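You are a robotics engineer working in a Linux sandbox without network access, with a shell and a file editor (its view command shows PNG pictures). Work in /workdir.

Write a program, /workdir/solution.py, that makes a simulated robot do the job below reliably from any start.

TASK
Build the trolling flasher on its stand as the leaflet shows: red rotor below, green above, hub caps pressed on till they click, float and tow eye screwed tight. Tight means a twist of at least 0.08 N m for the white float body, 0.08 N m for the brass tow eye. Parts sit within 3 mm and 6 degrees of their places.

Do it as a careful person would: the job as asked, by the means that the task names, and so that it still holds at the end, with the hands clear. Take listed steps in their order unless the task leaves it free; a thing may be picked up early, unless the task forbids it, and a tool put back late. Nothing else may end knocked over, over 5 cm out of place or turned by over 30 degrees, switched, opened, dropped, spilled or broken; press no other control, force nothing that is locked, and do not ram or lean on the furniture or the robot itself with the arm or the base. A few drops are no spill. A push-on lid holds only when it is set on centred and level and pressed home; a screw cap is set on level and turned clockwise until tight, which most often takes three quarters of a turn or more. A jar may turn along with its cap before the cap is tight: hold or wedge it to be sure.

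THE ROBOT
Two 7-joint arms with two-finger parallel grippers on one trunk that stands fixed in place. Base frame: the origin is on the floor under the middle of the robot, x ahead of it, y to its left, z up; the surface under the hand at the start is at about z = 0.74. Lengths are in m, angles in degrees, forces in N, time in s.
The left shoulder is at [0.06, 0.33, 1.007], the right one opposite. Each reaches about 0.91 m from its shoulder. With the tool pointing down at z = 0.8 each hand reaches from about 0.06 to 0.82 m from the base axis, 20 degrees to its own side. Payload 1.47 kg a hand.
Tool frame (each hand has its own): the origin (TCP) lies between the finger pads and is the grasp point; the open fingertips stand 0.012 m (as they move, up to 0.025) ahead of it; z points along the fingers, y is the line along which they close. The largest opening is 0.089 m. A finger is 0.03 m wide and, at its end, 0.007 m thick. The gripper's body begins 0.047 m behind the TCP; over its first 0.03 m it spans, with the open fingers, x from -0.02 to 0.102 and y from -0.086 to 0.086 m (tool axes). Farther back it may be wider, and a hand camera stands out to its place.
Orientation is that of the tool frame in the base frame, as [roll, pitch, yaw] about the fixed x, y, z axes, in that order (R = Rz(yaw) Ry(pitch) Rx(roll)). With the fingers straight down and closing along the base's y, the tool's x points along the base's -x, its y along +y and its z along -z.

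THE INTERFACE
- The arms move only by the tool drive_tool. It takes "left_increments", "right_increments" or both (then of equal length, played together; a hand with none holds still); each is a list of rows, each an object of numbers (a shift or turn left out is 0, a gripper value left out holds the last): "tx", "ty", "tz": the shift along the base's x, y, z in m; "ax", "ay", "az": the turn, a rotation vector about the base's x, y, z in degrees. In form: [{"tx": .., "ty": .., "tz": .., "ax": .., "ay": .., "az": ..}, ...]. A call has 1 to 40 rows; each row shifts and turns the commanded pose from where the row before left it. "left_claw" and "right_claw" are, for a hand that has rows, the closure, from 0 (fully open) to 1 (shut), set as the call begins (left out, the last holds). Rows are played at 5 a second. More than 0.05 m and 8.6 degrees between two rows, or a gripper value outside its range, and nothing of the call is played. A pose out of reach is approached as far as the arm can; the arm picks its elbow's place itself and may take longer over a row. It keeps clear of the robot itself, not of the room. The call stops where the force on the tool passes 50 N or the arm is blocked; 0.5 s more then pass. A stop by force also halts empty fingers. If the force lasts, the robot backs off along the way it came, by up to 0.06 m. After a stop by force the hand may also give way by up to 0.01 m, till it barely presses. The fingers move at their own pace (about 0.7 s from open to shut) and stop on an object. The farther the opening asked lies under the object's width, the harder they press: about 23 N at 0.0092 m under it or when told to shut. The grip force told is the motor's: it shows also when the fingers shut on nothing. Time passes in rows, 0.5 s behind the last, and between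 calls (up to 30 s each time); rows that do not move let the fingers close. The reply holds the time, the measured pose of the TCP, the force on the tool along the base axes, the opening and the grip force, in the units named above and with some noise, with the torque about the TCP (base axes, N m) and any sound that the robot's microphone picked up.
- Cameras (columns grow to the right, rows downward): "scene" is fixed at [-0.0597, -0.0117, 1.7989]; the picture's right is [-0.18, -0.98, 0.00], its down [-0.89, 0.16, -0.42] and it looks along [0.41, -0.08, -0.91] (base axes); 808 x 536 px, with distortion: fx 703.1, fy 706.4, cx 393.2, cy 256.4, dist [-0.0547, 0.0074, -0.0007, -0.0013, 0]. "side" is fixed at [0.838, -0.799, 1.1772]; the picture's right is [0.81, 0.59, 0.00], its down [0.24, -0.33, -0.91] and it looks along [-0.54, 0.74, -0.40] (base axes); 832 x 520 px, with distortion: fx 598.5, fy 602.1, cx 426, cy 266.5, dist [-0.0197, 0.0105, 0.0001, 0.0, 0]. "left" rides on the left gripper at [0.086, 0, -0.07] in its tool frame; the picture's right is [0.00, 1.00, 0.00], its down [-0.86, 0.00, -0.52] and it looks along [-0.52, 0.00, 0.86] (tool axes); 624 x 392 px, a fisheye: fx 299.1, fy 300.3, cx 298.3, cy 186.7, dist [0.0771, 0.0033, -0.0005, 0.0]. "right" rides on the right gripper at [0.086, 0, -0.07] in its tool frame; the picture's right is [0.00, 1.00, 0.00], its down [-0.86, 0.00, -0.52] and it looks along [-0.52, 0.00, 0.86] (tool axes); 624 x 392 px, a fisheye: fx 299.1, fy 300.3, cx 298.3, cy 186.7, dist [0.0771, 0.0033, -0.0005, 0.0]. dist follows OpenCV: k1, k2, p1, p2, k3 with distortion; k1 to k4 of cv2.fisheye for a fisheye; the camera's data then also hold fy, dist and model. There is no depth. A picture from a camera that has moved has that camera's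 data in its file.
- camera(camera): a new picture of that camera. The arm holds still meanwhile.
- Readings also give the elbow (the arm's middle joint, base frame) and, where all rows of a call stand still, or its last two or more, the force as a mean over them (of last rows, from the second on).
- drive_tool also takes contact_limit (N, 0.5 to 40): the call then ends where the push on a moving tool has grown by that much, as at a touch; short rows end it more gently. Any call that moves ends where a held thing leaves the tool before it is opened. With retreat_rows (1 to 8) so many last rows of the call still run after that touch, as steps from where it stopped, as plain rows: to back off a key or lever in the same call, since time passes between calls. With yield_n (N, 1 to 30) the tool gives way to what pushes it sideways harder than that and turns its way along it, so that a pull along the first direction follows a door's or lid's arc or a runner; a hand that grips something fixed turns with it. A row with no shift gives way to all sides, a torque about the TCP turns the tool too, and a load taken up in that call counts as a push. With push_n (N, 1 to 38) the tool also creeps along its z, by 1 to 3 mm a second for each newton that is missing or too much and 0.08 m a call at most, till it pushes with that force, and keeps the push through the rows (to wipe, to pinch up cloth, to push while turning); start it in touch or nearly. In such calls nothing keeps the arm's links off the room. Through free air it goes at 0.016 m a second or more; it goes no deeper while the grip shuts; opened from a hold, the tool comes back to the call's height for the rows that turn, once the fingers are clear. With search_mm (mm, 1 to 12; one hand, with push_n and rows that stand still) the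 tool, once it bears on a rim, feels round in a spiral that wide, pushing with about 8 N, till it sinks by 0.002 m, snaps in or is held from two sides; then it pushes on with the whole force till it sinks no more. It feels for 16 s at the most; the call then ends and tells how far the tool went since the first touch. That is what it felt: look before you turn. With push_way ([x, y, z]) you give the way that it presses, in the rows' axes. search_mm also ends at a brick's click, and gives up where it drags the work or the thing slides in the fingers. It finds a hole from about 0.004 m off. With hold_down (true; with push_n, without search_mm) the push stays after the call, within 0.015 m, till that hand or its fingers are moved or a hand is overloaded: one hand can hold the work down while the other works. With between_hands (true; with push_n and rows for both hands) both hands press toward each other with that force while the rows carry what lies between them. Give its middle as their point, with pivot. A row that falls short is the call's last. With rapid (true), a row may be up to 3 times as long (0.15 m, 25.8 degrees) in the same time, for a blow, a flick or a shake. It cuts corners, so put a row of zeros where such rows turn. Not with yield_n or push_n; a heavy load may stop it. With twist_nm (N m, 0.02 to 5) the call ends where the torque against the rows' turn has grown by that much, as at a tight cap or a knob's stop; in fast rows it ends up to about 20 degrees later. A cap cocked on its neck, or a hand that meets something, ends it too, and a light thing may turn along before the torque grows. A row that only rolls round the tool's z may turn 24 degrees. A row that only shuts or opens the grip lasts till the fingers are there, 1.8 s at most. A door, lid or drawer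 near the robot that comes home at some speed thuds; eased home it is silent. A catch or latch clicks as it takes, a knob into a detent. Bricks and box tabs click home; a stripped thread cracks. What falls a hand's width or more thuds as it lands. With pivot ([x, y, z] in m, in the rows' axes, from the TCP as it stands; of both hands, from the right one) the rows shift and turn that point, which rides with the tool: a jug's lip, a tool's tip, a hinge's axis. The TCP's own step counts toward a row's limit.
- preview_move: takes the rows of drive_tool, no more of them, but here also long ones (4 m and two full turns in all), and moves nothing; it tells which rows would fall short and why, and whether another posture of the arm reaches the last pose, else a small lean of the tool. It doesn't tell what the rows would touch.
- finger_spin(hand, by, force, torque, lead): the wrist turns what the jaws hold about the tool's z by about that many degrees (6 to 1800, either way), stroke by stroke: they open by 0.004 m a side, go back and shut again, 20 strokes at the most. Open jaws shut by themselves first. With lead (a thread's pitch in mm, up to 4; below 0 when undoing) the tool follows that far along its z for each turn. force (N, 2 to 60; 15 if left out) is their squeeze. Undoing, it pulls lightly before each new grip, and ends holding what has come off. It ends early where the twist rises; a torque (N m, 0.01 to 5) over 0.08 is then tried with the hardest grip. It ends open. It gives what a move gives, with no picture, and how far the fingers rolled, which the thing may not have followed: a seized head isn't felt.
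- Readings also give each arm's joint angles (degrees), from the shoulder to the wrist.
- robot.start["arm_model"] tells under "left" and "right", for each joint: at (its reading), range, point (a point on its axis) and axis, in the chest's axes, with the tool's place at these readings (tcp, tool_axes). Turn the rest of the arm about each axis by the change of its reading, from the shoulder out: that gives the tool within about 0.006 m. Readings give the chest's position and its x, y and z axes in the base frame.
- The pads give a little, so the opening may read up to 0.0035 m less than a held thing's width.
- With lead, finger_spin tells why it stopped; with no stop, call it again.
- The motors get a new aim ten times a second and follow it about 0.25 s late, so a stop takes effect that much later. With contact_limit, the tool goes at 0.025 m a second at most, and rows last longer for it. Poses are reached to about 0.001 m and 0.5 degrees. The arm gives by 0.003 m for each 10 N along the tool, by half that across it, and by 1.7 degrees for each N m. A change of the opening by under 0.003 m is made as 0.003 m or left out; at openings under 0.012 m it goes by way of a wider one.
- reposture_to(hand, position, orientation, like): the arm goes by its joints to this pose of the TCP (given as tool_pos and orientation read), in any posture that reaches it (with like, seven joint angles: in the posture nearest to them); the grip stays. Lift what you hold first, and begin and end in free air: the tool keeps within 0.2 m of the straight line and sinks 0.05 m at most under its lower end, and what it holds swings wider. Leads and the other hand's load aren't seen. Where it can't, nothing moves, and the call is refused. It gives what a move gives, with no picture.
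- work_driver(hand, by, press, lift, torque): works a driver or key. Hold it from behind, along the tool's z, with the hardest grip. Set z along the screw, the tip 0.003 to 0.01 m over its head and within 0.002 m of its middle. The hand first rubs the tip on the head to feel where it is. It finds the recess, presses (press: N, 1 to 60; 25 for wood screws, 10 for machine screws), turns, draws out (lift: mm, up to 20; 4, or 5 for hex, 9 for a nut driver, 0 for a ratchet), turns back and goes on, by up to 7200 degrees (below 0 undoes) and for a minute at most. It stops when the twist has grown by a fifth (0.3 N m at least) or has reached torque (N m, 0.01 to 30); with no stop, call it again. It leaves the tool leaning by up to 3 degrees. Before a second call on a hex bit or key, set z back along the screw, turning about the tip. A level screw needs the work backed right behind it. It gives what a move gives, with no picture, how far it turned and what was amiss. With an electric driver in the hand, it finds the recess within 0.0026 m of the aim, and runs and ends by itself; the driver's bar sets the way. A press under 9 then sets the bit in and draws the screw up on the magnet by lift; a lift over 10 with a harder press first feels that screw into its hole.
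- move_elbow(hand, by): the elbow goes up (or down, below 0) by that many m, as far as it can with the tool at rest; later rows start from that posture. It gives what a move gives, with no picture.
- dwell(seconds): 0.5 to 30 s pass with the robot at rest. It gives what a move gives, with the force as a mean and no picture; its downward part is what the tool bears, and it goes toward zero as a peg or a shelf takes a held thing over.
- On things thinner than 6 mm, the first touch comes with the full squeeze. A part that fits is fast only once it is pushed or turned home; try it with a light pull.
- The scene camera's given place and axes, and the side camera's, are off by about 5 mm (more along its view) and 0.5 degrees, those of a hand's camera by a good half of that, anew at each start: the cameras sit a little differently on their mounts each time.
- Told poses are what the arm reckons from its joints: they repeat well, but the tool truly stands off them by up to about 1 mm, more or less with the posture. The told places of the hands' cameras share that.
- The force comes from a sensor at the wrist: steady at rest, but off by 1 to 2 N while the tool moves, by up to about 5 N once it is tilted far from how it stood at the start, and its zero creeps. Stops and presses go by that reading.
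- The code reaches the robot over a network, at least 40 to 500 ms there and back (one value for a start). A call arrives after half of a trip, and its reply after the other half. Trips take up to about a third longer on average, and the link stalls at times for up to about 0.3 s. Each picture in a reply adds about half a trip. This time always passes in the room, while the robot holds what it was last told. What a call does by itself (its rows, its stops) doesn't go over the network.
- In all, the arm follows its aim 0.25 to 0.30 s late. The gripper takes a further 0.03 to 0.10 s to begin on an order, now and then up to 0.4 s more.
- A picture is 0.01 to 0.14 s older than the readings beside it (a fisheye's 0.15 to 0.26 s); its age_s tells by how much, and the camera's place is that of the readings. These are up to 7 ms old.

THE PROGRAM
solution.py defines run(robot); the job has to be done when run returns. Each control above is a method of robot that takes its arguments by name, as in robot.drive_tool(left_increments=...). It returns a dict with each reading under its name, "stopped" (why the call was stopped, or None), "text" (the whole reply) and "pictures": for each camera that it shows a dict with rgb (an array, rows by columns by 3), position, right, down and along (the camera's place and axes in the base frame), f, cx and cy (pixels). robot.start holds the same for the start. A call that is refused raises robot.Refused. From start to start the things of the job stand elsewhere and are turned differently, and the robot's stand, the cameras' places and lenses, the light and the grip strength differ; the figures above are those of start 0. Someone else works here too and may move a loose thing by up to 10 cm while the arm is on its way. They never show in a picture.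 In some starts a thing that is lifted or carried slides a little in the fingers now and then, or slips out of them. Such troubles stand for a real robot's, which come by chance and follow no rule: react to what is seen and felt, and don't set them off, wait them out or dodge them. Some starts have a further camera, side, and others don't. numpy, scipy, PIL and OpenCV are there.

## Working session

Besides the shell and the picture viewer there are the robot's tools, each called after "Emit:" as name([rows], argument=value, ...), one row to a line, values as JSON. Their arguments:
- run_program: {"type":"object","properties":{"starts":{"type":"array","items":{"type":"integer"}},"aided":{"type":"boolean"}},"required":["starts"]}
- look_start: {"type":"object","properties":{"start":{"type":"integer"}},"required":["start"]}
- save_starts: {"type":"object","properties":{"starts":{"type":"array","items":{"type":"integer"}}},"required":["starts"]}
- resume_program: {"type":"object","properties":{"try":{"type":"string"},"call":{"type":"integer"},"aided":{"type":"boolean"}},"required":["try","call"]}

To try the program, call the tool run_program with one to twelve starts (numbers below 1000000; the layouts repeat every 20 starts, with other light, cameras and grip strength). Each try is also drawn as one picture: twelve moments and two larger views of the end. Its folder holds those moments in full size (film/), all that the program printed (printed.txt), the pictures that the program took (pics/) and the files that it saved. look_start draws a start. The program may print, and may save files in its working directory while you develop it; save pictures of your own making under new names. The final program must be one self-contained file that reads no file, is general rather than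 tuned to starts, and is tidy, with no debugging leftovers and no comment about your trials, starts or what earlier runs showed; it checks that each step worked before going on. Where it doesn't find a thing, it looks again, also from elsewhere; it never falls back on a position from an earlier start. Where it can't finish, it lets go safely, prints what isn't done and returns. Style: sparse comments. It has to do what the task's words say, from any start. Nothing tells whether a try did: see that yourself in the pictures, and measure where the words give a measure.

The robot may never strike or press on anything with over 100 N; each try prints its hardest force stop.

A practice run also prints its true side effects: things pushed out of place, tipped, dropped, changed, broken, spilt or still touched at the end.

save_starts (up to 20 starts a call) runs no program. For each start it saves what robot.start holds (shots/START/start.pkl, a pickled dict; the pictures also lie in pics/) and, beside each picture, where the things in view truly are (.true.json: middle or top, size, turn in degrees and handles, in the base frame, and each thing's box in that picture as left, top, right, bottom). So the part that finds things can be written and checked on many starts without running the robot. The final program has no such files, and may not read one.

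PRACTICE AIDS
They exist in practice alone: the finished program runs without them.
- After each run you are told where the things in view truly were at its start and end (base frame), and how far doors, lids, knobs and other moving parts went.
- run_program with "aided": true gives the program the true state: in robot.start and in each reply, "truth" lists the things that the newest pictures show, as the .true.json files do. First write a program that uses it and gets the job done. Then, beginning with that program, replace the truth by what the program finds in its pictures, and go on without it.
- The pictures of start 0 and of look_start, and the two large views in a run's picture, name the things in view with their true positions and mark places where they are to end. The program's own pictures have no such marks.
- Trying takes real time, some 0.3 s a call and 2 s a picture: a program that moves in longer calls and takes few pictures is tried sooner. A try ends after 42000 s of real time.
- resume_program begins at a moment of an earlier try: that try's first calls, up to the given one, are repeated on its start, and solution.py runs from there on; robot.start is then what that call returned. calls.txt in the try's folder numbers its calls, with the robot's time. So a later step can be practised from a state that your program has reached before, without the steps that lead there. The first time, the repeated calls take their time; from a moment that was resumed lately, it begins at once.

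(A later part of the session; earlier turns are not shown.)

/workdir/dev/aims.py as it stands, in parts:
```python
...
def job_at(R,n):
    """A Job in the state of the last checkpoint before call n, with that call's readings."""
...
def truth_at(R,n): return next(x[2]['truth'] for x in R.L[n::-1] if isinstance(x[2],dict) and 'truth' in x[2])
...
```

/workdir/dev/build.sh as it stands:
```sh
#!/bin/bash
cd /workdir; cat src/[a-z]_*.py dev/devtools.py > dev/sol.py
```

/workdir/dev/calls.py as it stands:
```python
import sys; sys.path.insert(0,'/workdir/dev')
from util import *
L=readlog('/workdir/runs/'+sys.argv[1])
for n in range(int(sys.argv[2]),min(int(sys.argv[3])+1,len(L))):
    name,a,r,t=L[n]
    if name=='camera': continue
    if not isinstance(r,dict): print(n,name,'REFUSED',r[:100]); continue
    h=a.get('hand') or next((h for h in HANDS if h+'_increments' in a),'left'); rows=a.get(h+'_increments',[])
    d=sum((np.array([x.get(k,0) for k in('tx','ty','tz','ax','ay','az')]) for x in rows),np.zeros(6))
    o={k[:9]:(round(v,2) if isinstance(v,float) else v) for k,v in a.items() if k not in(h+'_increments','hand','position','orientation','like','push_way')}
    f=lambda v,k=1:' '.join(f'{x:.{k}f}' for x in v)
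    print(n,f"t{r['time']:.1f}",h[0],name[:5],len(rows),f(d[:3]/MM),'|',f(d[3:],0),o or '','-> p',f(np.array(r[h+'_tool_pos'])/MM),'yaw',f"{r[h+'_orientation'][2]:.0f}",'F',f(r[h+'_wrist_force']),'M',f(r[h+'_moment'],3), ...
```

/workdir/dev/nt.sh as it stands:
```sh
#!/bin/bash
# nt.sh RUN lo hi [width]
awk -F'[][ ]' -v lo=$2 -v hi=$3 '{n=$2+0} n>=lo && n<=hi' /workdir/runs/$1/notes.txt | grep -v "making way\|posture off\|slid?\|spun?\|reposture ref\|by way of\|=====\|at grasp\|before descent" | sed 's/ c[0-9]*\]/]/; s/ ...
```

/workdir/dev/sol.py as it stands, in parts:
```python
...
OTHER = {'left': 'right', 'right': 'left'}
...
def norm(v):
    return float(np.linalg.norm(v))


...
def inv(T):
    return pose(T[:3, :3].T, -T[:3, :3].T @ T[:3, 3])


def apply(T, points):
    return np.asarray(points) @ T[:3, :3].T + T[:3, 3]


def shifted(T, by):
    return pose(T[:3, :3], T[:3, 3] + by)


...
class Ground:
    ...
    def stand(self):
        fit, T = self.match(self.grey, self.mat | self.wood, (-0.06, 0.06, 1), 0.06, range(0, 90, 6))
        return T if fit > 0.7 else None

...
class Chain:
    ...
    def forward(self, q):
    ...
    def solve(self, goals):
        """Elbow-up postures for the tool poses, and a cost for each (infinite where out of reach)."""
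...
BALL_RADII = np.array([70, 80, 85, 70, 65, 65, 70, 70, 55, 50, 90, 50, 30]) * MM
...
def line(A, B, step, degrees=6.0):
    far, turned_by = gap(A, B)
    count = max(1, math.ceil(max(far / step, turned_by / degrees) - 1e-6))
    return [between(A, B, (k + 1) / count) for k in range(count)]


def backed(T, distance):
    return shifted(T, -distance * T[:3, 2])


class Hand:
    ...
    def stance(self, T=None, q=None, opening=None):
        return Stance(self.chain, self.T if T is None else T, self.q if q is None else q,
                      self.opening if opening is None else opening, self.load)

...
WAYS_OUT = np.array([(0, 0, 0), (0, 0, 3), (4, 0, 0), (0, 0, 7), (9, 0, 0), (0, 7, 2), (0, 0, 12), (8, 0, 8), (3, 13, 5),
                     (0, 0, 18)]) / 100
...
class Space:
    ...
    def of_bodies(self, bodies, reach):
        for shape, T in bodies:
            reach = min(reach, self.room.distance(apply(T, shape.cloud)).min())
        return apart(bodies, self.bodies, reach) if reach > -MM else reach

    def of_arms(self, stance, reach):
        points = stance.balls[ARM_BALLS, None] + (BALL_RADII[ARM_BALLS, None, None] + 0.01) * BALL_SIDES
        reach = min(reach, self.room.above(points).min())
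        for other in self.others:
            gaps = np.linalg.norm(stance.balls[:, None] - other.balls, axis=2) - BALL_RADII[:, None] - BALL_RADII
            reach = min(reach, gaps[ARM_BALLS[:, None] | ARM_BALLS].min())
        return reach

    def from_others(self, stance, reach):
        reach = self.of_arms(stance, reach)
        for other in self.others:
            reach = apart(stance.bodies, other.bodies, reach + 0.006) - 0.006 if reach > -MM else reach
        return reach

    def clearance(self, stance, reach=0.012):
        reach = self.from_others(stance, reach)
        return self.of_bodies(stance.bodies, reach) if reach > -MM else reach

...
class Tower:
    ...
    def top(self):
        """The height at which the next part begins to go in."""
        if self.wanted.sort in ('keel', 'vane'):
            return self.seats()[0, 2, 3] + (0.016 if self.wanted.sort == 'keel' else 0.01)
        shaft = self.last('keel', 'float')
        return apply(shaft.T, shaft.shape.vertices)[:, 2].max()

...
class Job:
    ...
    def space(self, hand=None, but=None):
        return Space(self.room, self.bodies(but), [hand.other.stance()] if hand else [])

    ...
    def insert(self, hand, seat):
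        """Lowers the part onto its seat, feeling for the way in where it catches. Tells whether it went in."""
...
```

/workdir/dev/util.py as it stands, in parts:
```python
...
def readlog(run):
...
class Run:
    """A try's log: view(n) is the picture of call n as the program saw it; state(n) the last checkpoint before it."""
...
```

View /workdir/tmp/m.jpg

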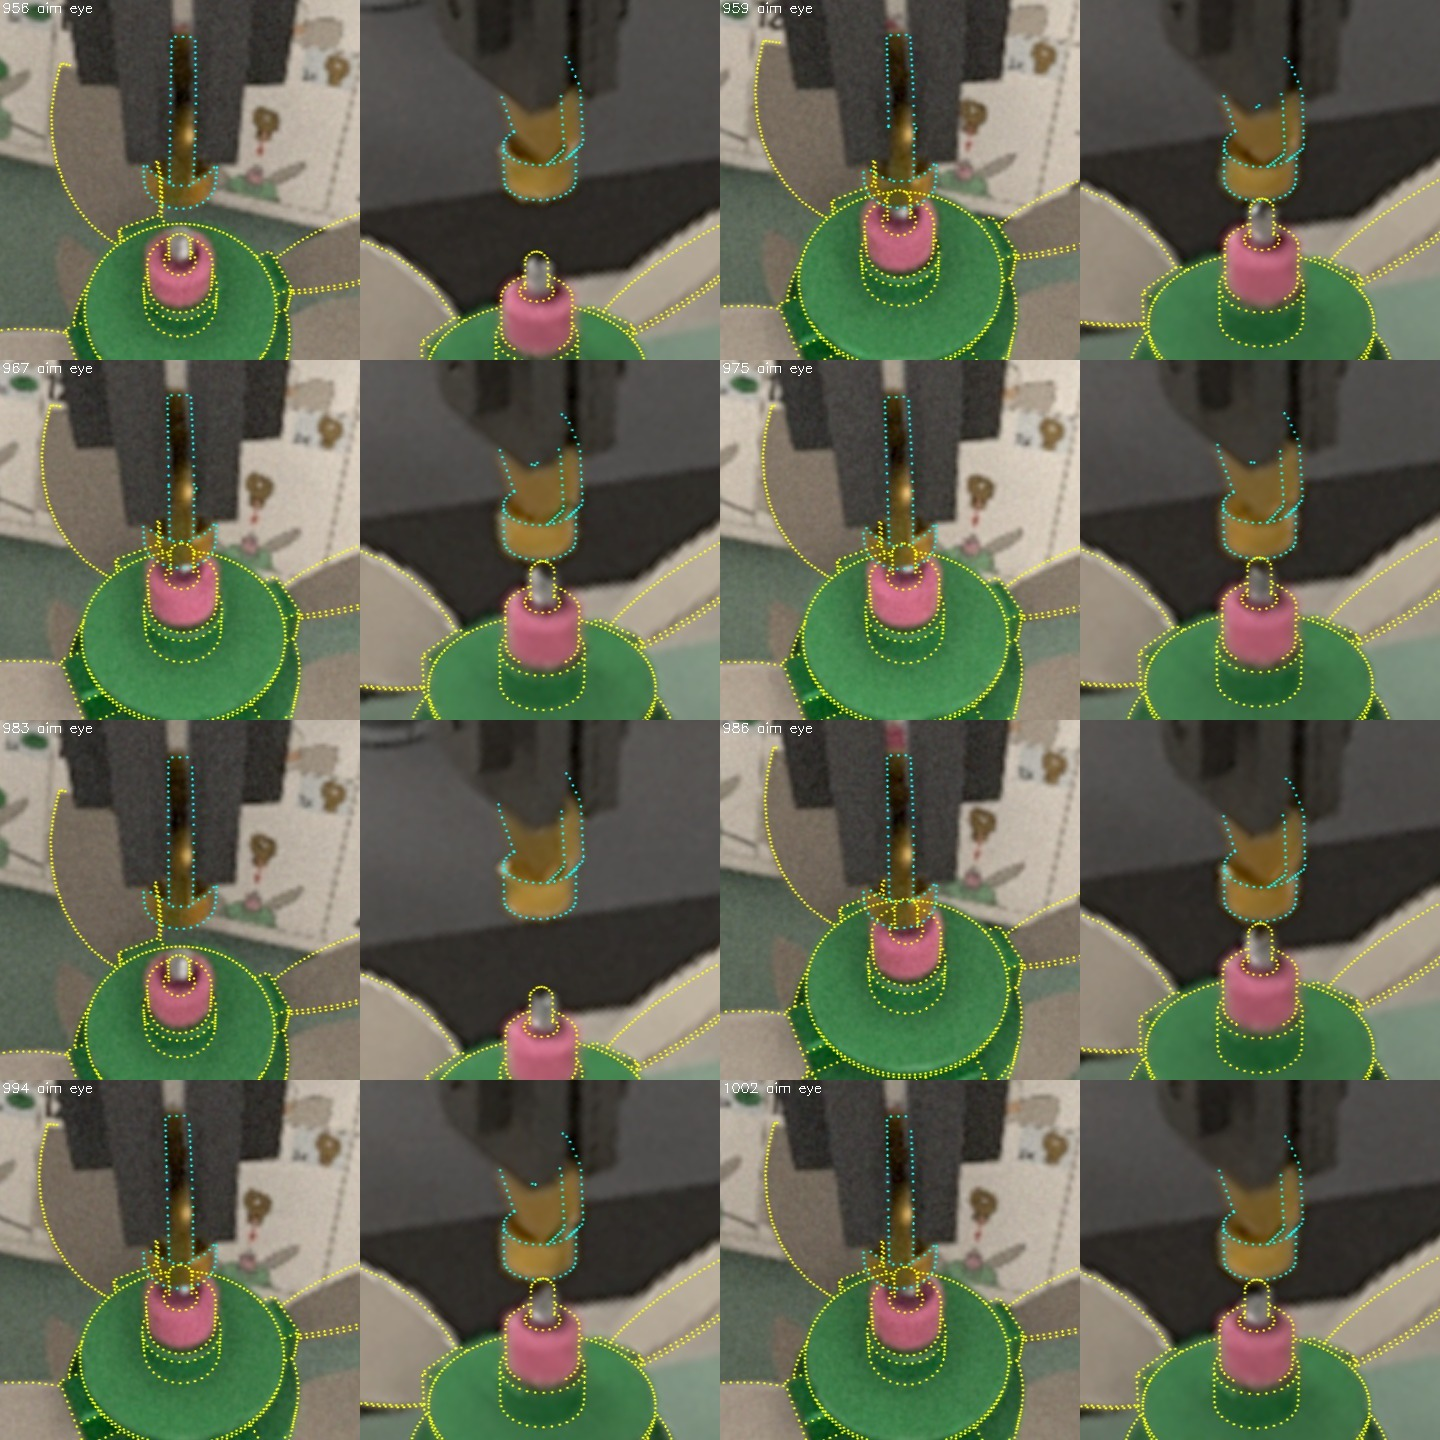

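```bash
cd /workdir; export OMP_NUM_THREADS=1; dev/nt.sh 012_start7 660 830 130 | grep -v "stroke\|tightening" | head -50; grep -n "the force on the tool passed\|51\." runs/012_start7/notes.txt | cut -c1-150 | head -5
```

```text
[669 t1463] on tower float [-0.05 1.19 2.71] [ 0.48 -0.36 3.04] 0.91 0.75
[669 t1463] SETBACK Setback the float is not in its place
[672 t1470] glide off [-0.36 -3.78 6.59] [-3.3 -5.2 10.8]
[676 t1476] sight [4.28 8.5 0.18] [-2.6 1.19 -0.32] apart [-8.96 -6.51 1.58] 0.93 0.3
[676 t1476] on tower float [-0.89 -6.22 10.63] [-1.18 0.88 7.47] 0.59 0.2
[676 t1476] SETBACK Lost there is no float to be had
[701 t1510] survey [ 0.42 -0.01] 173.18 [('green hub', [294, -415, 759], 0, 3200), ('green cap', [332, -333, 754], 0, 1982), ('gre
[705 t1536] sight [-1.46 -3.91 1.81] [-0.99 -0.21 -1.04] apart [-1.18 2.01 1.09] 0.89 0.23
[705 t1536] SETBACK Lost the stand is not as it was
[730 t1571] survey [ 0.42 -0.01] 173.18 [('green hub', [294, -415, 759], 0, 3269), ('green cap', [332, -333, 754], 0, 1958), ('gre
[734 t1592] sight [-0.94 -5.19 2.61] [-0.14 0.13 -1.62] apart [-1.54 2.65 -0.34] 0.89 0.24
[734 t1592] SETBACK Lost the stand is not as it was
[759 t1627] stand refitted -39.74 -236.05 [ 0.41 -0.02]
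[759 t1627] survey [ 0.41 -0.02] 165.91 [('green cap', [332, -333, 755], 0, 2047), ('green hub', [294, -415, 759], 0, 3007), ('gre
[763 t1650] sight [-0.29 -2.11 1.97] [ 0.5 -0.76 -9.4 ] apart [0.12 3.91 0.09] 0.96 0.41
[763 t1650] on tower float [0.17 1.86 1.44] [ 0.31 -0.74 -5.82] 0.89 0.63
[767 t1659] examined bead flat 327.69 moved [-0.32 -0.47 0.41] tilt 0.01 0.01 0.98 0.49
[767 t1659] plan 1.81 left width 14.8 q 1.53 lean 0.01 set model
[769 t1663] last look [0.3 0.24 0.56] 0.01 1.0 0.84
[772 t1670] shut 14.8 of 14.8 [-0.1 -0.2 1. ] 28.0
[774 t1673] heard thud
[774 t1673] stopped left stopped : the held thing left the tool [-1.9 -2.6 2.5] [ 0.17 -0.17 -0.01]
[774 t1673] SETBACK Lost the bead slipped out of the fingers
[776 t1676] glide off [ 1.79 4.46 -3.2 ] [ 0.3 -0.4 0.6]
[802 t1712] survey [ 0.41 -0.03] 165.91 [('green cap', [332, -333, 754], 0, 1997), ('green hub', [294, -415, 760], 0, 3072), ('gre
[807 t1735] sight [0.13 3.25 4.04] [-0.28 0.14 -0.48] apart [-0.6 -0.12 -0.96] 0.83 0.74
[807 t1735] on tower bead [-1.47 -1.21 64.69] [-6.86 4.26 3.39] 0.01 0.32
[812 t1743] examined bead flat 293.66 moved [-1.3 -0.4 -0.07] tilt 90.0 89.99 0.99 0.65
[812 t1743] plan 6.86 right width 12.0 q 1.49 lean 15.0 pass model
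[815 t1758] last look [ 0.9 -0.31 0.21] 1.87 1.0 0.86
[818 t1766] shut 12.1 of 12.0 [-0.2 0.2 0.2] 27.7
[819 t1767] hand over 2.94 width 14.8 q 1.58 at [ 0.43 -0.27 0.82]
[825 t1778] grip right [-0.99 -0.05 0.21] [ 0.23 0. -0.37] judge 0.7 0.72 opening 12.1
[828 t1786] shut 14.8 of 14.8 [0.5 0.4 1. ] 27.3
795:[1450 t3038 c443] stopped left stopped (left hand): the force on the tool passed its limit at 51 N (the readings are from after the stop); the com
```

```bash
cd /workdir; export OMP_NUM_THREADS=1; python dev/calls.py 012_start7 1410 1451 | cut -c1-150;  python dev/calls.py 012_start7 772 778 | cut -c1-150
```

```text
1410 t2916.5 l drive 1 -1.1 -0.4 -2.6 | 0 -0 0  -> p 409.0 -23.7 996.6 yaw 76 F 0.9 -0.5 0.0 M 0.050 0.110 0.000 o 3.9 
1411 t2919.0 l drive 9 0.1 0.0 -14.0 | 0 -0 0 {'contact_l': 6} -> p 409.5 -23.7 992.0 yaw 76 F 0.2 -0.1 0.2 M 0.010 -0.020 0.010 o 3.9 STOP
1412 t2936.6 l drive 2 0.0 0.0 0.0 | 0 0 0 {'push_n': 6, 'search_mm': 3} -> p 409.8 -25.9 991.9 yaw 75 F -0.2 1.8 6.2 M 0.290 -0.020 0.030 o 4.3 
1413 t2938.2 l drive 4 0.0 0.0 -9.2 | 0 0 0 {'contact_l': 6} -> p 409.7 -26.3 991.9 yaw 76 F -0.5 0.0 0.4 M 0.040 -0.010 0.010 o 4.3 STOP
1414 t2939.4 l drive 1 0.0 0.0 6.8 | 0 0 0  -> p 409.3 -25.6 999.3 yaw 76 F 0.5 -0.7 -0.6 M 0.100 0.070 0.010 o 3.9 
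1415 t2940.5 l drive 1 -0.9 2.0 0.0 | -0 0 1  -> p 408.6 -24.3 998.4 yaw 77 F -0.3 -0.5 -0.5 M 0.070 -0.050 0.010 o 3.9 
1418 t2944.6 l drive 1 -1.1 0.8 -2.1 | -2 -1 0  -> p 406.5 -23.9 996.3 yaw 76 F 0.4 -0.3 -0.4 M 0.040 0.070 0.010 o 3.9 
1419 t2946.8 l drive 9 0.2 0.0 -14.0 | -0 0 0 {'contact_l': 6} -> p 407.1 -24.3 994.6 yaw 76 F 0.4 -0.1 0.3 M 0.020 0.030 0.010 o 3.9 STOP
1420 t2964.3 l drive 2 0.0 0.0 0.0 | 0 0 0 {'push_n': 6, 'search_mm': 3} -> p 406.8 -27.8 994.5 yaw 76 F -0.3 0.2 5.3 M 0.030 0.020 0.010 o 3.9 
1421 t2965.8 l drive 4 0.2 0.0 -11.9 | 0 0 0 {'contact_l': 6} -> p 406.9 -27.9 994.6 yaw 76 F 0.0 0.0 0.0 M 0.030 0.020 0.010 o 3.9 STOP
1422 t2966.9 l drive 1 0.0 0.0 4.0 | 0 0 0  -> p 405.9 -27.1 998.3 yaw 76 F 0.0 0.3 -0.1 M -0.060 0.000 0.010 o 3.9 
1423 t2968.1 l drive 1 1.0 4.7 0.1 | 0 -0 -0  -> p 407.0 -21.7 998.0 yaw 76 F 0.4 -0.2 -0.6 M 0.040 0.060 0.000 o 3.9 
1426 t2970.9 l drive 1 0.9 0.6 -2.0 | -1 1 -0  -> p 408.6 -21.9 996.3 yaw 76 F 0.1 -0.3 0.0 M 0.050 0.010 0.010 o 3.9 
1427 t2973.4 l drive 9 0.2 0.0 -14.0 | -0 0 -0 {'contact_l': 6} -> p 408.9 -21.8 991.7 yaw 76 F 0.5 -0.4 0.6 M 0.080 0.060 0.010 o 3.9 STOP
1428 t2991.0 l drive 2 0.0 0.0 0.0 | 0 0 0 {'push_n': 6, 'search_mm': 3} -> p 409.4 -24.2 991.4 yaw 76 F 0.4 0.9 6.4 M 0.320 0.040 0.030 o 4.3 
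1429 t2992.6 l drive 3 0.1 0.0 -8.8 | 0 0 0 {'contact_l': 6} -> p 409.7 -24.8 991.5 yaw 76 F -0.7 -0.4 0.5 M 0.010 0.090 0.000 o 4.3 STOP
1430 t2993.6 l drive 1 0.0 0.0 7.1 | 0 0 0  -> p 409.2 -24.6 996.4 yaw 76 F 0.1 -0.4 -4.4 M 0.050 0.050 0.010 o 4.3 
1431 t2994.9 l drive 1 0.2 0.4 2.1 | 0 -0 -0  -> p 410.2 -24.2 1002.9 yaw 76 F 0.0 -0.2 -0.1 M 0.040 0.020 0.030 o 4.3 
1432 t2996.0 l drive 1 0.9 1.1 13.8 | -1 1 -1  -> p 409.9 -22.5 1013.8 yaw 74 F -0.3 -0.2 -0.6 M 0.040 -0.050 0.010 o 4.3 
1435 t3001.4 l drive 1 -1.3 2.4 -14.0 | -1 -1 2  -> p 409.0 -20.9 1001.6 yaw 76 F -0.2 -0.4 -0.3 M 0.070 -0.030 0.020 o 3.9 
1436 t3002.6 l drive 1 0.0 0.1 -3.4 | 0 0 -0  -> p 408.6 -20.5 996.7 yaw 76 F 0.2 -0.3 -0.1 M 0.060 0.030 0.020 o 3.9 
1439 t3005.8 l drive 1 -0.5 -1.6 -1.7 | 1 -0 1  -> p 408.1 -21.9 994.7 yaw 77 F 0.3 -0.4 -0.4 M 0.070 0.040 0.010 o 3.9 
1440 t3008.1 l drive 9 0.1 -0.0 -14.0 | 0 -0 0 {'contact_l': 6} -> p 408.7 -22.1 991.3 yaw 77 F 0.3 -0.8 0.7 M 0.080 0.050 0.020 o 4.3 STOP
1441 t3025.6 l drive 2 0.0 0.0 0.0 | 0 0 0 {'push_n': 6, 'search_mm': 3} -> p 409.0 -25.0 991.1 yaw 76 F 0.0 1.3 4.8 M 0.320 0.010 0.040 o 4.3 
1442 t3027.2 l drive 3 0.1 -0.0 -8.5 | 0 0 0 {'contact_l': 6} -> p 408.9 -25.2 991.0 yaw 76 F 0.1 -0.2 0.5 M 0.010 0.100 0.000 o 4.3 STOP
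1443 t3028.2 l drive 1 0.0 0.0 7.6 | 0 0 0  -> p 408.6 -25.1 996.5 yaw 77 F -0.2 -0.7 -4.1 M 0.120 0.140 0.010 o 4.3 
1444 t3029.3 l drive 1 0.4 0.1 2.2 | 0 -0 -1  -> p 409.0 -25.6 999.0 yaw 76 F 0.2 -0.2 -4.1 M 0.150 0.230 0.010 o 4.3 
1445 t3030.4 l drive 1 -0.5 2.6 -0.1 | -1 0 1  -> p 408.4 -22.0 999.0 yaw 77 F -0.2 -0.5 -4.1 M 0.100 0.070 0.020 o 4.3 
1448 t3033.5 l drive 2 -0.1 0.4 30.5 | -0 -0 0  -> p 409.0 -22.5 1031.2 yaw 76 F 0.6 -0.3 -4.2 M 0.090 0.090 0.000 o 4.3 
1449 t3034.6 l drive 1 -0.6 0.5 -2.2 | 0 -0 0  -> p 407.6 -21.5 1028.7 yaw 76 F 0.5 -0.2 -3.9 M 0.050 0.090 0.000 o 3.9 
1450 t3037.7 l repos 0 0.0 0.0 0.0 | 0 0 0  -> p 427.3 168.5 943.7 yaw -4 F -2.2 4.8 10.3 M -0.410 -0.040 -0.030 o 8.6 STOP
1451 t3039.8 l repos 0 0.0 0.0 0.0 | 0 0 0  -> p 373.3 231.2 861.7 yaw -42 F -2.0 0.0 -2.9 M 0.080 -0.170 0.030 o 0.0 STOP
772 t1670.1 l drive 1 0.0 0.0 0.0 | 0 0 0 {'left_claw': 1.0} -> p 468.9 410.3 768.7 yaw 25 F -0.1 -0.2 1.0 M 0.020 -0.030 0.000 o 14.8 
773 t1671.2 l drive 1 0.0 0.0 22.0 | -0 -0 0  -> p 468.4 410.5 790.9 yaw 25 F 0.7 -0.3 0.8 M 0.040 0.070 0.000 o 14.8 
774 t1673.4 l repos 0 0.0 0.0 0.0 | 0 0 0  -> p 477.1 59.5 946.5 yaw 6 F -1.9 -2.6 2.5 M 0.170 -0.170 -0.010 o 0.0 STOP
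775 t1675.1 l drive 1 0.0 0.0 0.0 | 0 0 0 {'left_claw': 0.0} -> p 479.2 63.8 944.3 yaw 7 F 0.5 -0.2 0.5 M 0.020 0.060 0.000 o 88.9 
776 t1676.5 l drive 2 1.9 4.1 37.8 | 0 -0 0  -> p 480.8 68.1 981.1 yaw 7 F 0.3 -0.4 0.6 M 0.050 0.040 0.010 o 88.9 
777 t1677.6 l drive 1 -1.8 -4.5 3.2 | -0 0 0  -> p 479.5 63.1 985.4 yaw 7 F 0.4 0.0 0.5 M -0.010 0.050 0.000 o 88.9 
778 t1679.3 l repos 0 0.0 0.0 0.0 | 0 0 0  -> p 299.2 15.0 940.2 yaw -0 F 0.5 0.5 0.9 M -0.100 0.080 -0.030 o 88.9 
```

```bash
cd /workdir; export OMP_NUM_THREADS=1; cat runs/012_start0/printed.txt | cut -c1-600; ls runs/012_start0 | grep -v "show_\|state_"; dev/nt.sh 012_start13 997 1030 130 | head -30; dev/nt.sh 012_start10 455 475 150
```

```text
Not done: making the float fast
cpu 317 calls 935 MB 367
calls.txt
film
film.png
log.pkl
notes.txt
pics
printed.txt
solution.py
[997 t1862] shut 4.0 of 4.0 [-1.7 0. -0.6] 20.0
[998 t1863] stopped right stopped in row 2 : the torque grew by the amount asked [-1.4 0.2 -0.5] [-0.03 -0.27 -0.03]
[999 t1864] stopped right stopped in row 5 : the torque grew by the amount asked [-1.7 0.1 0.4] [-0.03 -0.32 0.02]
[999 t1864] tightening 4.44 0.04 [-1.7 0.1 0.4] 4.0
[1001 t1867] SETBACK Setback the eye had to be fastened again
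[1006 t1874] sight [-1.63 0.42 2.68] [-0.03 -0.02 -0.71] apart [0.28 0.27 1.04] 0.71 0.25
[1006 t1874] SETBACK Lost the stand is not as it was
[1028 t1898] survey [ 0.46 -0. ] 90.5 []
[458 t883] examined green hub free 2782.13 moved [ 1.11 -1.26 -0.42] tilt 20.71 160.01 0.98 0.64
[458 t883] plan 5.57 right width 56 q 1.13 lean 26.31 pass model
[460 t891] last look [-0.62 0.07 0.06] 0.54 1.0 0.71
[463 t897] shut 56.8 of 56 [-0.6 0.3 1.5] 27.5
[464 t898] hand over 1.92 width 15 q 1.39 at [ 0.43 -0.24 0.83]
[467 t906] SETBACK Setback the left arm was held up
[467 t906] hand over 1.92 width 15 q 1.39 at [ 0.43 -0.24 0.83]
[469 t908] stopped left stopped in row 1 : the arm was blocked (hand on something outside) [0.2 0.3 0.1] [-0.02 0.02 -0.08]
[469 t908] SETBACK Lost the left arm was held up
[473 t918] put down [ 0.33 -0.27 0.78] up [-0. -0. -1.] drop 1.0 [ 0.15 -0.08 -0.76]
```

```bash
cd /workdir; export OMP_NUM_THREADS=1; python dev/calls.py 012_start10 460 472 | cut -c1-170; dev/nt.sh 012_start4 1070 1090 150;  dev/nt.sh 012_start7 1050 1090 150 | cut -c1-130; dev/nt.sh 012_start13 868 880 150
```

```text
461 t892.7 r drive 2 -0.2 0.8 0.2 | 0 0 0 {'right_cla': 0.27} -> p 300.3 -370.9 817.6 yaw 76 F -0.7 0.2 1.2 M 0.030 -0.120 0.020 o 64.9 
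462 t895.4 r drive 11 -10.8 -19.5 -44.9 | -0 0 0 {'contact_l': 5} -> p 289.7 -390.2 772.2 yaw 76 F -0.7 0.5 1.0 M 0.000 -0.120 0.040 o 64.9 
463 t897.0 r drive 1 0.0 0.0 0.0 | 0 0 0 {'right_cla': 1.0} -> p 289.8 -390.3 772.4 yaw 76 F -0.6 0.3 1.5 M 0.020 -0.120 0.020 o 56.8 
464 t897.7 r drive 1 0.0 0.0 22.0 | -0 -0 -0  -> p 289.6 -390.5 794.3 yaw 76 F -0.3 0.6 0.7 M -0.040 -0.050 0.020 o 56.8 
465 t899.5 r drive 2 -0.4 -0.3 29.8 | 0 -0 -0  -> p 289.2 -390.7 824.3 yaw 76 F -0.3 0.2 0.7 M 0.010 -0.060 0.000 o 56.8 
466 t902.5 r repos 0 0.0 0.0 0.0 | 0 0 0  -> p 438.5 -249.6 827.6 yaw 120 F -0.9 0.0 0.6 M -0.100 -0.120 -0.060 o 56.8 
467 t905.9 l repos 0 0.0 0.0 0.0 | 0 0 0  -> p 401.5 -176.8 881.4 yaw -60 F 0.0 0.1 0.3 M 0.010 0.010 -0.030 o 88.9 
468 t907.2 r drive 1 0.0 0.0 0.0 | -0 0 -0  -> p 438.1 -249.7 828.1 yaw 120 F -0.3 0.4 0.9 M -0.160 -0.080 0.010 o 56.8 
469 t908.2 l drive 1 -8.2 6.2 -19.1 | 1 1 -0  -> p 399.6 -178.5 882.9 yaw -61 F 0.2 0.3 0.1 M -0.020 0.020 -0.080 o 88.9 STOP
470 reposture_to REFUSED it found no way there; nothing moved
471 t911.8 r drive 14 -21.9 -6.2 3.9 | -17 31 -35  -> p 416.7 -255.7 831.9 yaw 55 F -0.5 0.0 0.7 M -0.110 -0.080 -0.020 o 56.8 
472 t915.4 r repos 0 0.0 0.0 0.0 | 0 0 0  -> p 331.4 -275.8 816.5 yaw -90 F -0.5 0.2 0.6 M -0.110 -0.040 -0.030 o 56.8 
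[1075 t2117] grip left [ 0.81 -0.36 -0.5 ] [-0.36 -0.28 -0.47] judge 0.74 0.74 opening 13.9
[1078 t2123] shut 4.1 of 4.0 [-0.2 0.8 -1.1] 25.4
[1081 t2127] SETBACK Setback the right hand has no free way
[1081 t2127] SETBACK Setback the right hand has no free way
[1081 t2127] SETBACK Setback there is no place to lay the eye down
[1081 t2127] SETBACK Setback there is no place to lay the eye down
[1081 t2127] SETBACK Setback there is no place to lay the eye down
[1081 t2127] SETBACK Setback there is no place to lay the eye down
[1052 t2216] shut 12.1 of 12 [-0.1 -1.9 0.9] 27.8
[1057 t2226] viewpoint out of reach
[1057 t2226] viewpoint out of reach
[1057 t2226] viewpoint out of reach
[1057 t2226] viewpoint out of reach
[1057 t2226] viewpoint out of reach
[1057 t2226] viewpoint out of reach
[1057 t2226] SETBACK Setback there is no place to look from
[1058 t2229] viewpoint out of reach
[1058 t2229] viewpoint out of reach
[1058 t2229] viewpoint out of reach
[1058 t2229] viewpoint out of reach
[1058 t2229] viewpoint out of reach
[1058 t2229] viewpoint out of reach
[1058 t2229] SETBACK Setback there is no place to look from
[1062 t2243] stopped left stopped in row 11 : touch
[1062 t2243] put down [0.34 0.3 0.76] up [0. 0. 1.] drop 1.0 [-0.69 0.33 3.63]
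[1071 t2259] sight [-1.58 1.38 3.66] [ 0.14 0.01 -0.53] apart [-0.93 -0.27 -0.74] 0.93 0.6
[1071 t2259] on tower green vane [-1.52 3.06 0.55] [0.24 0.75 0.89] 0.34 0.12
[1076 t2269] examined green vane free 1083.62 moved [ 0.29 -1.54 -4.51] tilt 0.2 9.03 0.97 0.53
[1076 t2269] plan 2.09 left width 12 q 1.31 lean 10.99 set model
[1078 t2274] last look [ 0.31 -0.21 0.02] 0.61 0.98 0.61
[1081 t2280] shut 12.1 of 12 [ 0.5 -0.6 0.7] 28.1
[1084 t2285] viewpoint out of reach
[1084 t2285] viewpoint out of reach
[1084 t2285] viewpoint out of reach
[1084 t2285] viewpoint out of reach
[1084 t2285] viewpoint out of reach
[1084 t2285] viewpoint out of reach
[1084 t2285] SETBACK Setback there is no place to look from
[1085 t2287] viewpoint out of reach
[1085 t2287] viewpoint out of reach
[1085 t2287] viewpoint out of reach
[1085 t2287] viewpoint out of reach
[1085 t2287] viewpoint out of reach
[1085 t2287] viewpoint out of reach
[1085 t2287] SETBACK Setback there is no place to look from
[1089 t2300] put down [0.36 0.23 0.78] up [-0.34 -0. 0.94] drop 1.0 [ 0.25 -0.04 -0.76]
[869 t1512] grip left [ 0.43 0.24 -0.63] [ 3.38 -0.26 -1. ] judge 0.87 0.64 opening 14.1
[872 t1518] shut 4.0 of 4.0 [-1.8 0. -0.2] 19.8
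[877 t1527] viewpoint out of reach
[877 t1527] viewpoint out of reach
[877 t1527] viewpoint out of reach
[877 t1527] viewpoint out of reach
[877 t1527] viewpoint out of reach
[877 t1527] viewpoint out of reach
[877 t1527] SETBACK Setback there is no place to look from
[878 t1532] viewpoint out of reach
[878 t1532] viewpoint out of reach
[878 t1532] viewpoint out of reach
[878 t1532] viewpoint out of reach
[878 t1532] viewpoint out of reach
[878 t1532] viewpoint out of reach
[878 t1532] SETBACK Setback there is no place to look from
[880 t1540] stopped right stopped in row 11 : touch
[880 t1540] put down [ 0.34 -0.33 0.75] up [0. 0. 1.] drop 1.0 [ 0.32 -0.31 0.64]
```

```bash
cd /workdir; export OMP_NUM_THREADS=1; dev/build.sh; cat > tmp/e2.py <<'E'
import sys; sys.path.insert(0,'/workdir/dev')
from aims import *
R=Run('012_start10'); job=job_at(R,469); h=job.hands[0]
print(R.L[467][1], R.L[467][2]['text'][:300] if R.L[467][2]['stopped'] else R.L[467][2]['stopped'])
print('stand',job.room.stand[:3,3],'parts',len(job.tower.parts),'tool z',h.T[:3,2],'x',h.T[:3,0])
st=h.stance(); top=np.array([[*job.room.stand[:2,3],z] for z in np.arange(0.85,0.95,0.005)])
for b,r in zip(st.balls,BALL_RADII): print((b*1000).round(),r, round((np.linalg.norm(top-b,axis=1).min()-r)*1000))
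print('in tool',(apply(inv(h.T),top[-1])*1000).round(), 'clear',job.space().clearance(st,0.05))
T,p,ax=h.chain.forward(h.q[None]); print((apply(inv(h.T),p[0])*1000).round())
for n in (467,469): print([ (t['name'],t['centre']) for t in truth_at(R,n) if 'stand' in t['name'] or 'keel' in t['name']])
E
python tmp/e2.py; ls runs/012_start10/film; grep -n "^46[6-9]\|^470" runs/012_start10/calls.txt | cut -c1-250
```

```text
{'hand': 'left', 'position': [0.39369943167737625, -0.1705509908387007, 0.8619344328546465], 'orientation': [-179.8009092772581, -52.39966436019452, -60.31662020459985], 'like': [52.221628302340974, 25.330576922540736, 0.9120727220209989, 135.1452068651883, -9.78036427704908, -33.024374452689955, 3.4420072626523393]} None
stand [0.342 0.013 0.74 ] parts 10 tool z [ 0.411 -0.708 -0.575] x [ 0.278 -0.503  0.818]
[  98.  283. 1140.] 0.07 343
[ 137.  237. 1274.] 0.08 368
[ 165.  198. 1252.] 0.085 315
[ 213.  134. 1260.] 0.07 291
[ 230.  109. 1186.] 0.065 218
[ 246.   85. 1111.] 0.065 140
[ 263.   60. 1037.] 0.07 60
[279.  36. 963.] 0.07 -1
[ 297.   -2. 1027.] 0.055 39
[330. -58. 981.] 0.05 31
[ 367. -122.  929.] 0.09 47
[ 396. -171.  889.] 0.05 142
[ 393. -169.  996.] 0.03 166
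in tool [ -61.  -46. -194.] clear 0.029116106116507764
[[-248.   41. -570.]
 [-248.   41. -570.]
 [  38.   18. -626.]
 [  48.   13. -575.]
 [ -75.   -2. -246.]
 [ -75.   -2. -246.]
 [   1.   -0. -149.]]
[('rigging stand', [0.342, 0.011, 0.756]), ('yellow keel weight', [0.338, 0.008, 0.801])]
[('rigging stand', [0.342, 0.011, 0.756]), ('yellow keel weight', [0.338, 0.008, 0.801])]
00_0s.png
01_62s.png
02_108s.png
03_178s.png
04_280s.png
05_431s.png
06_659s.png
07_845s.png
08_1000s.png
09_1173s.png
10_1452s.png
11_1698s.png
466:466 902.5 s reposture_to
467:467 905.9 s reposture_to
468:468 907.2 s drive_tool
469:469 908.2 s drive_tool
470:470 911.8 s drive_tool
```

```bash
cd /workdir; export OMP_NUM_THREADS=1; cat > tmp/e3.py <<'E'
import sys; sys.path.insert(0,'/workdir/dev')
from aims import *
def why(job,h):
    sp=job.space(h); st=h.stance()
    print(' ',h.name,'at',(h.T[:3,3]*1000).round(),'z',h.T[:3,2].round(2),'x',h.T[:3,0].round(2),'q',h.q.round(),'o',round(h.opening),'held',h.held and h.held.name,'| others',round(sp.from_others(st,0.05)*1000,1),'arms',round(sp.of_arms(st,0.05)*1000,1),'bodies',round(sp.of_bodies(st.bodies,0.05)*1000,1))
    ways=np.array([shifted(backed(h.T,b),[0,o*h.side,u]) for b,o,u in WAYS_OUT]); qs,c=h.chain.solve(ways)
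    print('   own q',qs[0].round(),'cost',c.round(1),'dq',np.abs(qs-qs[0]).max(1).round())
    print('   clear',[round(sp.clearance(h.stance(T,h.q+q-qs[0]),0.03)*1000) for T,q in zip(ways,qs)])
    print('   path',[round(min(sp.clearance(h.stance(S,h.q+q-qs[0]),0.03) for S in line(h.T,T,0.012))*1000) for T,q in zip(ways,qs)])
for name,n in (('012_start4',1081),('012_start7',1057),('012_start7',1084),('012_start7',1377),('012_start13',877)):
    R=Run(name); job=job_at(R,n); print(name,n,'stand',(job.room.stand[:2,3]*1000).round(),len(job.tower.parts))
    for h in job.hands: why(job,h)
E
python tmp/e3.py
```

```text
012_start4 1081 stand [504. -59.] 17
  left at [420. 380. 970.] z [ 0.26 -0.   -0.97] x [0.97 0.   0.26] q [ -7. -32.  -2. 150.   2.  47. -10.] o 19 held None | others 50.0 arms 50.0 bodies 50.0
   own q [ -9. -32.  -0. 150.   3.  47. -11.] cost [0. 0. 0. 0. 0. 0. 0. 0. 0. 0.] dq [ 0.  6.  8. 12. 17. 14. 21. 28. 23. 30.]
   clear [30, 30, 30, 30, 30, 30, 30, 30, 30, 30]
   path [30, 30, 30, 30, 30, 30, 30, 30, 30, 30]
  right at [405. 156. 891.] z [ 0.39  0.69 -0.61] x [-0.87  0.5   0.01] q [ 176.  -54. -101.  129.   51.  -45. -174.] o 4 held eye | others 50.0 arms 50.0 bodies 45.3
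   own q [ 47.  20.   2. 136. -18. -29. -81.] cost [0.  0.  0.  0.2 0.1 0.1 1.7 1.  0.2 0.4] dq [ 0.  5.  8. 17. 19. 16. 89. 77. 57. 50.]
   clear [30, 30, 30, 30, 30, 30, 30, 30, -74, 30]
   path [30, 30, 30, 30, 30, 27, 30, 30, -74, 30]
012_start7 1057 stand [413. -24.] 13
  left at [427.  -5. 969.] z [-0.3  -0.4  -0.87] x [-0.52 -0.69  0.5 ] q [  24.    7.    6.  111.   31.   69. -110.] o 12 held green vane | others 50.0 arms 50.0 bodies 6.6
   own q [  29.    7.    1.  111.   32.   69. -111.] cost [0.1 0.1 0.1 0.1 0.1 0.1 0.1 0.1 0.1 0.1] dq [ 0.  4.  6.  9. 14.  7. 16. 24. 18. 27.]
   clear [7, 14, 27, 30, 30, 30, 30, 30, 30, 30]
   path [7, 7, 12, 7, 13, 11, 7, 10, 13, 7]
  right at [288. 157. 853.] z [ 0.41  0.71 -0.58] x [0.29 0.5  0.82] q [ 66.  23.   3. 148.  12. -46.  -4.] o 89 held None | others 50.0 arms 50.0 bodies 25.4
   own q [ 70.  22.  -1. 148.  10. -45.  -2.] cost [0.  0.  0.  0.  0.2 0.1 0.1 0.2 inf 0.3] dq [ 0.  6.  8. 15. 20. 13. 23. 36. 37. 36.]
   clear [25, 18, 16, 30, 30, -2, 30, 30, 27, 26]
   path [25, 16, 13, 16, 14, -4, 16, 13, -1, 16]
012_start7 1084 stand [411. -23.] 13
  left at [401. -36. 968.] z [-0.21 -0.27 -0.94] x [-0.58 -0.74  0.34] q [ 26.   6.  14. 112.  21.  64. -98.] o 12 held green vane | others 50.0 arms 50.0 bodies 6.1
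   own q [ 39.   6.   0. 112.  22.  64. -99.] cost [0. 0. 0. 0. 0. 0. 0. 0. 0. 0.] dq [ 0.  4.  6. 10. 14.  8. 18. 25. 16. 29.]
   clear [6, 13, 13, 30, 30, 26, 30, 30, 30, 30]
   path [6, 7, 4, 7, 3, -1, 7, 5, -1, 7]
  right at [288. 157. 853.] z [ 0.41  0.71 -0.58] x [0.29 0.5  0.82] q [ 66.  23.   3. 148.  12. -46.  -4.] o 89 held None | others 50.0 arms 50.0 bodies 23.6
   own q [ 70.  22.  -1. 148.  10. -45.  -2.] cost [0.  0.  0.  0.  0.2 0.1 0.1 0.2 inf 0.3] dq [ 0.  6.  8. 15. 20. 13. 23. 36. 37. 36.]
   clear [24, 15, 15, 30, 30, -2, 30, 30, 19, 16]
   path [24, 14, 12, 14, 13, -5, 14, 11, -2, 14]
012_start7 1377 stand [411. -25.] 17
  left at [ 411.  -24. 1016.] z [-0.  0. -1.] x [0.25 0.97 0.  ] q [ 38.   4.   8. 104.  -1.  72. 122.] o 4 held eye | others 50.0 arms 50.0 bodies 19.7
   own q [ 45.   4.  -0. 104.  -0.  72. 121.] cost [0. 0. 0. 0. 0. 0. 0. 0. 0. 0.] dq [ 0.  5.  6. 12. 16.  9. 22. 33. 16. 40.]
   clear [20, 30, 30, 30, 30, 30, 30, 30, 30, 30]
   path [20, 30, 30, 30, 30, 23, 30, 30, 26, 30]
  right at [289. 159. 853.] z [ 0.4   0.69 -0.61] x [0.31 0.53 0.79] q [ 61.  21.  10. 147.  16. -42.  -8.] o 88 held None | others 50.0 arms 50.0 bodies 24.7
   own q [ 70.  21.  -1. 147.  12. -41.  -3.] cost [0.  0.  0.  0.  0.2 0.1 0.2 0.2 inf 0.5] dq [ 0.  6.  9. 14. 21. 13. 25. 36. 38. 53.]
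   clear [25, 17, 16, 30, 29, -4, 30, 30, 25, 30]
   path [25, 17, 12, 17, 13, -6, 18, 13, -2, 18]
012_start13 877 stand [455.  -0.] 17
  left at [ 289. -107.  854.] z [ 0.35 -0.61 -0.71] x [ 0.35 -0.61  0.71] q [-70. -16. 128. 154. -19. -32.  24.] o 89 held None | others 50.0 arms 50.0 bodies 22.1
   own q [ 65.  10.  -0. 155.   6. -31.  -2.] cost [0.  0.  0.1 0.2 0.6 0.4 0.3 0.5 inf 0.3] dq [ 0.  7. 11. 15. 26. 14. 26. 39. 48. 38.]
   clear [22, 22, 24, 30, 30, 14, 30, 30, 30, 30]
   path [22, 20, 18, 21, 19, 9, 21, 22, 13, 21]
  right at [ 455.   -1. 1014.] z [ 0. -0. -1.] x [ 0.01 -1.    0.  ] q [ 34.   7.   6. 101.  -1.  72. 130.] o 4 held eye | others 50.0 arms 50.0 bodies 19.8
   own q [ 40.   7.  -0. 101.  -0.  72. 129.] cost [0. 0. 0. 0. 0. 0. 0. 0. 0. 0.] dq [ 0.  5.  6. 12. 16.  8. 23. 34. 14. 41.]
   clear [20, 30, 30, 30, 30, 30, 30, 30, 30, 30]
   path [20, 30, 30, 30, 30, 23, 30, 30, 26, 30]
```

```bash
cd /workdir; grep -h -c "posture off" runs/012_start*/notes.txt | tr '\n' ' '; grep -h -c "reposture refused" runs/012_start*/notes.txt | tr '\n' ' '; grep -c reposture_to runs/012_start*/calls.txt | tr '\n' ' '; echo; python - <<'E'
import sys; sys.path.insert(0,'/workdir/dev')
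from util import *
for s in (0,1,4,7,10,13):
    L=readlog(f'/workdir/runs/012_start{s}'); prev=L[0][2]
    for n,(name,a,r,t) in enumerate(L):
        if name=='reposture_to':
            h=a['hand']; q0=np.array(prev[h+'_joint angles']); like=np.array(a['like']); f=lambda v:' '.join(f'{x:.0f}' for x in v)
            if not isinstance(r,dict): print(s,n,h[0],'REF ',f(q0),'|',f(like),'| p',f(np.array(prev[h+'_tool_pos'])*1000),'>',f(np.array(a['position'])*1000),'o',f(np.array(prev[OTHER[h]+'_tool_pos'])*1000)) if s in(0,4,13) else 0
            elif np.abs(np.array(r[h+'_joint angles'])-like).max()>35 and not r['stopped']: print(s,n,h[0],'OFF ',f(q0),'|',f(like),'|',f(r[h+'_joint angles']))
        if isinstance(r,dict) and 'left_tool_pos' in r: prev=r
E
```

```text
4 2 2 0 1 10 10 4 1 4 4 14 runs/012_start0/calls.txt:213 runs/012_start1/calls.txt:273 runs/012_start10/calls.txt:209 runs/012_start13/calls.txt:270 runs/012_start4/calls.txt:243 runs/012_start7/calls.txt:432 
0 284 l REF  64 17 6 141 18 -31 -11 | 47 13 0 101 0 66 74 | p 305 -190 896 > 429 -62 964 o 360 -290 893
0 588 r REF  -8 5 -5 146 104 4 -118 | -18 -18 -1 142 46 95 15 | p 457 -484 806 > 338 -236 999 o 384 121 975
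0 601 l REF  79 28 2 136 47 -48 135 | 23 -16 -2 130 43 66 -99 | p 305 -180 876 > 395 58 1036 o 348 -278 905
0 701 l REF  74 18 2 136 44 -41 56 | 28 -16 -1 127 32 64 -88 | p 340 -181 937 > 395 53 1037 o 317 -282 965
0 703 l REF  68 10 -6 135 32 -14 28 | 28 -16 -1 127 32 64 -88 | p 395 -153 942 > 395 53 1037 o 317 -282 965
0 850 r REF  8 -18 -0 164 14 42 38 | -6 -6 -0 145 36 74 -147 | p 307 -269 804 > 334 -230 873 o 424 82 1006
0 862 l REF  -80 -18 139 137 -23 -19 121 | 42 -6 0 116 -0 71 -109 | p 311 -189 885 > 391 31 1016 o 351 -261 908
0 864 l REF  -62 -10 116 129 -44 7 84 | 42 -6 0 116 -0 71 -109 | p 386 -154 961 > 391 31 1016 o 351 -261 908
0 866 l REF  -62 3 114 123 -46 35 32 | 42 -6 0 116 -0 71 -109 | p 443 -82 1009 > 391 31 1016 o 351 -261 908
0 868 l REF  -59 2 108 119 -28 54 -36 | 42 -6 0 116 -0 71 -109 | p 444 -4 986 > 391 31 1016 o 351 -261 908
4 197 r REF  48 4 3 138 103 5 -16 | 22 14 -0 100 -8 85 -22 | p 404 17 859 > 502 -194 956 o 456 144 860
4 227 l REF  149 40 -118 151 66 25 -134 | -11 11 1 138 54 72 128 | p 463 142 960 > 404 215 839 o 495 -71 878
4 295 r REF  29 18 32 131 47 -8 -152 | 17 24 1 97 27 75 53 | p 407 133 869 > 522 -76 908 o 437 233 861
4 939 r REF  13 -12 2 155 -3 37 88 | -20 26 2 116 31 83 -156 | p 386 -251 832 > 434 -325 818 o 476 -29 985
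13 409 r REF  33 -4 4 151 2 46 98 | 53 -16 10 160 -5 -9 8 | p 298 -147 798 > 271 80 948 o 324 446 940
13 593 r REF  -24 -17 -0 166 -10 46 -31 | 27 20 1 90 25 88 53 | p 253 -442 793 > 455 -1 990 o 408 79 1008
13 702 l REF  81 32 2 126 60 -41 -105 | 29 -8 -1 121 31 55 105 | p 309 -196 846 > 453 21 1037 o 308 -310 867
13 704 l REF  60 23 12 122 64 -19 -66 | 29 -8 -1 121 31 55 105 | p 375 -193 880 > 453 21 1037 o 308 -310 867
```

```bash
cd /workdir; cat > dev/qs.py <<'E'
import sys; sys.path.insert(0,'/workdir/dev')
from util import *
L=readlog('/workdir/runs/'+sys.argv[1]); h=sys.argv[4]; f=lambda v:' '.join(f'{x:.0f}' for x in v)
for n in range(int(sys.argv[2]),int(sys.argv[3])+1):
    name,a,r,t=L[n]
    if a.get('hand')==h or h+'_increments' in a:
        if not isinstance(r,dict): print(n,'REF'); continue
        print(n,f"t{r['time']:.1f}",name[:5],len(a.get(h+'_increments',[])),'q',f(r[h+'_joint angles']),'p',f(np.array(r[h+'_tool_pos'])*1000),'el',f(np.array(r[h+'_elbow'])*1000),'like '+f(a['like']) if 'like' in a else '')
E
python dev/qs.py 012_start4 1062 1081 right; python dev/qs.py 012_start0 848 863 left;  python dev/qs.py 012_start4 215 228 left; python dev/qs.py 012_start13 858 877 left
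```

```text
1072 t2114.3 repos 0 q 67 -23 -11 151 21 -0 -116 p 353 66 1050 el 43 -396 1297 like 66 -23 -8 151 25 -0 -119
1073 t2117.0 drive 6 q 174 -18 -115 145 18 -27 -121 p 385 121 921 el 178 -295 1278 
1076 t2118.7 drive 2 q 173 -18 -114 145 17 -27 -121 p 386 120 922 el 179 -297 1278 
1077 t2121.7 drive 11 q 175 -54 -101 129 51 -45 -174 p 405 156 890 el 305 -298 1173 
1078 t2122.8 drive 1 q 176 -54 -101 129 51 -45 -174 p 405 156 890 el 305 -298 1174 
853 t1839.5 repos 0 q 54 -19 8 154 -16 -0 110 p 263 -103 986 el 28 361 1301 like 57 -18 6 154 -19 -0 111
854 t1841.5 drive 4 q -55 -7 117 145 -15 -13 110 p 295 -159 922 el 64 253 1295 
857 t1844.6 drive 2 q -51 -9 114 145 -13 -14 110 p 294 -159 921 el 57 250 1294 
858 t1847.7 drive 11 q -80 -18 139 137 -23 -19 121 p 311 -189 886 el 71 195 1272 
859 t1849.1 drive 1 q -80 -19 139 137 -23 -19 121 p 311 -189 885 el 72 195 1272 
862 REF
863 t1855.8 drive 14 q -62 -10 116 129 -44 7 84 p 386 -154 961 el 69 245 1292 
216 t340.2 repos 0 q 20 23 0 116 -2 41 51 p 552 150 806 el 211 275 1257 like 20 22 -0 116 -1 41 51
218 t345.1 repos 0 q 21 -2 -4 162 4 -18 -101 p 481 207 852 el 102 317 1301 like 17 -2 0 163 2 -18 -99
219 t346.6 drive 3 q 33 8 4 154 37 -22 -116 p 482 136 833 el 136 277 1290 
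221 t347.9 drive 2 q 32 8 4 155 34 -22 -114 p 481 136 832 el 137 278 1290 
222 t350.6 drive 10 q 24 20 9 149 28 -28 -111 p 510 128 793 el 193 262 1264 
223 t351.7 drive 1 q 24 20 9 149 28 -28 -111 p 510 128 793 el 193 262 1264 
224 t352.6 drive 1 q 27 15 7 149 31 -24 -114 p 510 128 815 el 171 267 1276 
226 t357.5 drive 7 q 149 40 -118 151 66 25 -134 p 463 142 960 el -63 203 1246 
227 REF
228 t361.1 drive 14 q 109 37 -88 147 66 40 -70 p 442 222 806 el 52 146 1241 
858 t1494.9 drive 2 q 14 14 6 125 10 50 40 p 464 152 820 el 174 296 1280 
859 t1497.7 drive 11 q 14 19 7 128 11 42 40 p 455 146 772 el 197 288 1268 
860 t1498.7 drive 1 q 14 19 7 128 11 42 40 p 455 146 772 el 197 288 1268 
861 t1499.6 drive 1 q 14 16 7 128 11 46 40 p 454 147 794 el 183 292 1275 
863 t1503.9 drive 2 q 14 12 7 127 11 50 41 p 454 146 824 el 167 297 1283 
864 t1505.7 repos 0 q -8 -32 -1 150 2 47 -10 p 421 380 970 el -50 315 1283 like -9 -32 -0 150 3 47 -11
865 t1508.2 repos 0 q 57 -10 4 144 -12 0 12 p 307 -138 998 el 59 326 1305 like 59 -10 2 144 -12 1 12
866 t1510.9 drive 8 q -80 -28 137 146 -22 -36 32 p 306 -137 817 el 66 153 1246 
873 t1519.3 drive 1 q -81 -28 137 146 -23 -36 32 p 306 -137 817 el 68 153 1246 
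874 t1520.3 drive 2 q -70 -16 128 154 -19 -32 24 p 289 -107 853 el 61 212 1280 
877 t1527.4 drive 1 q -70 -16 128 154 -19 -32 24 p 289 -107 854 el 61 211 1280 
```

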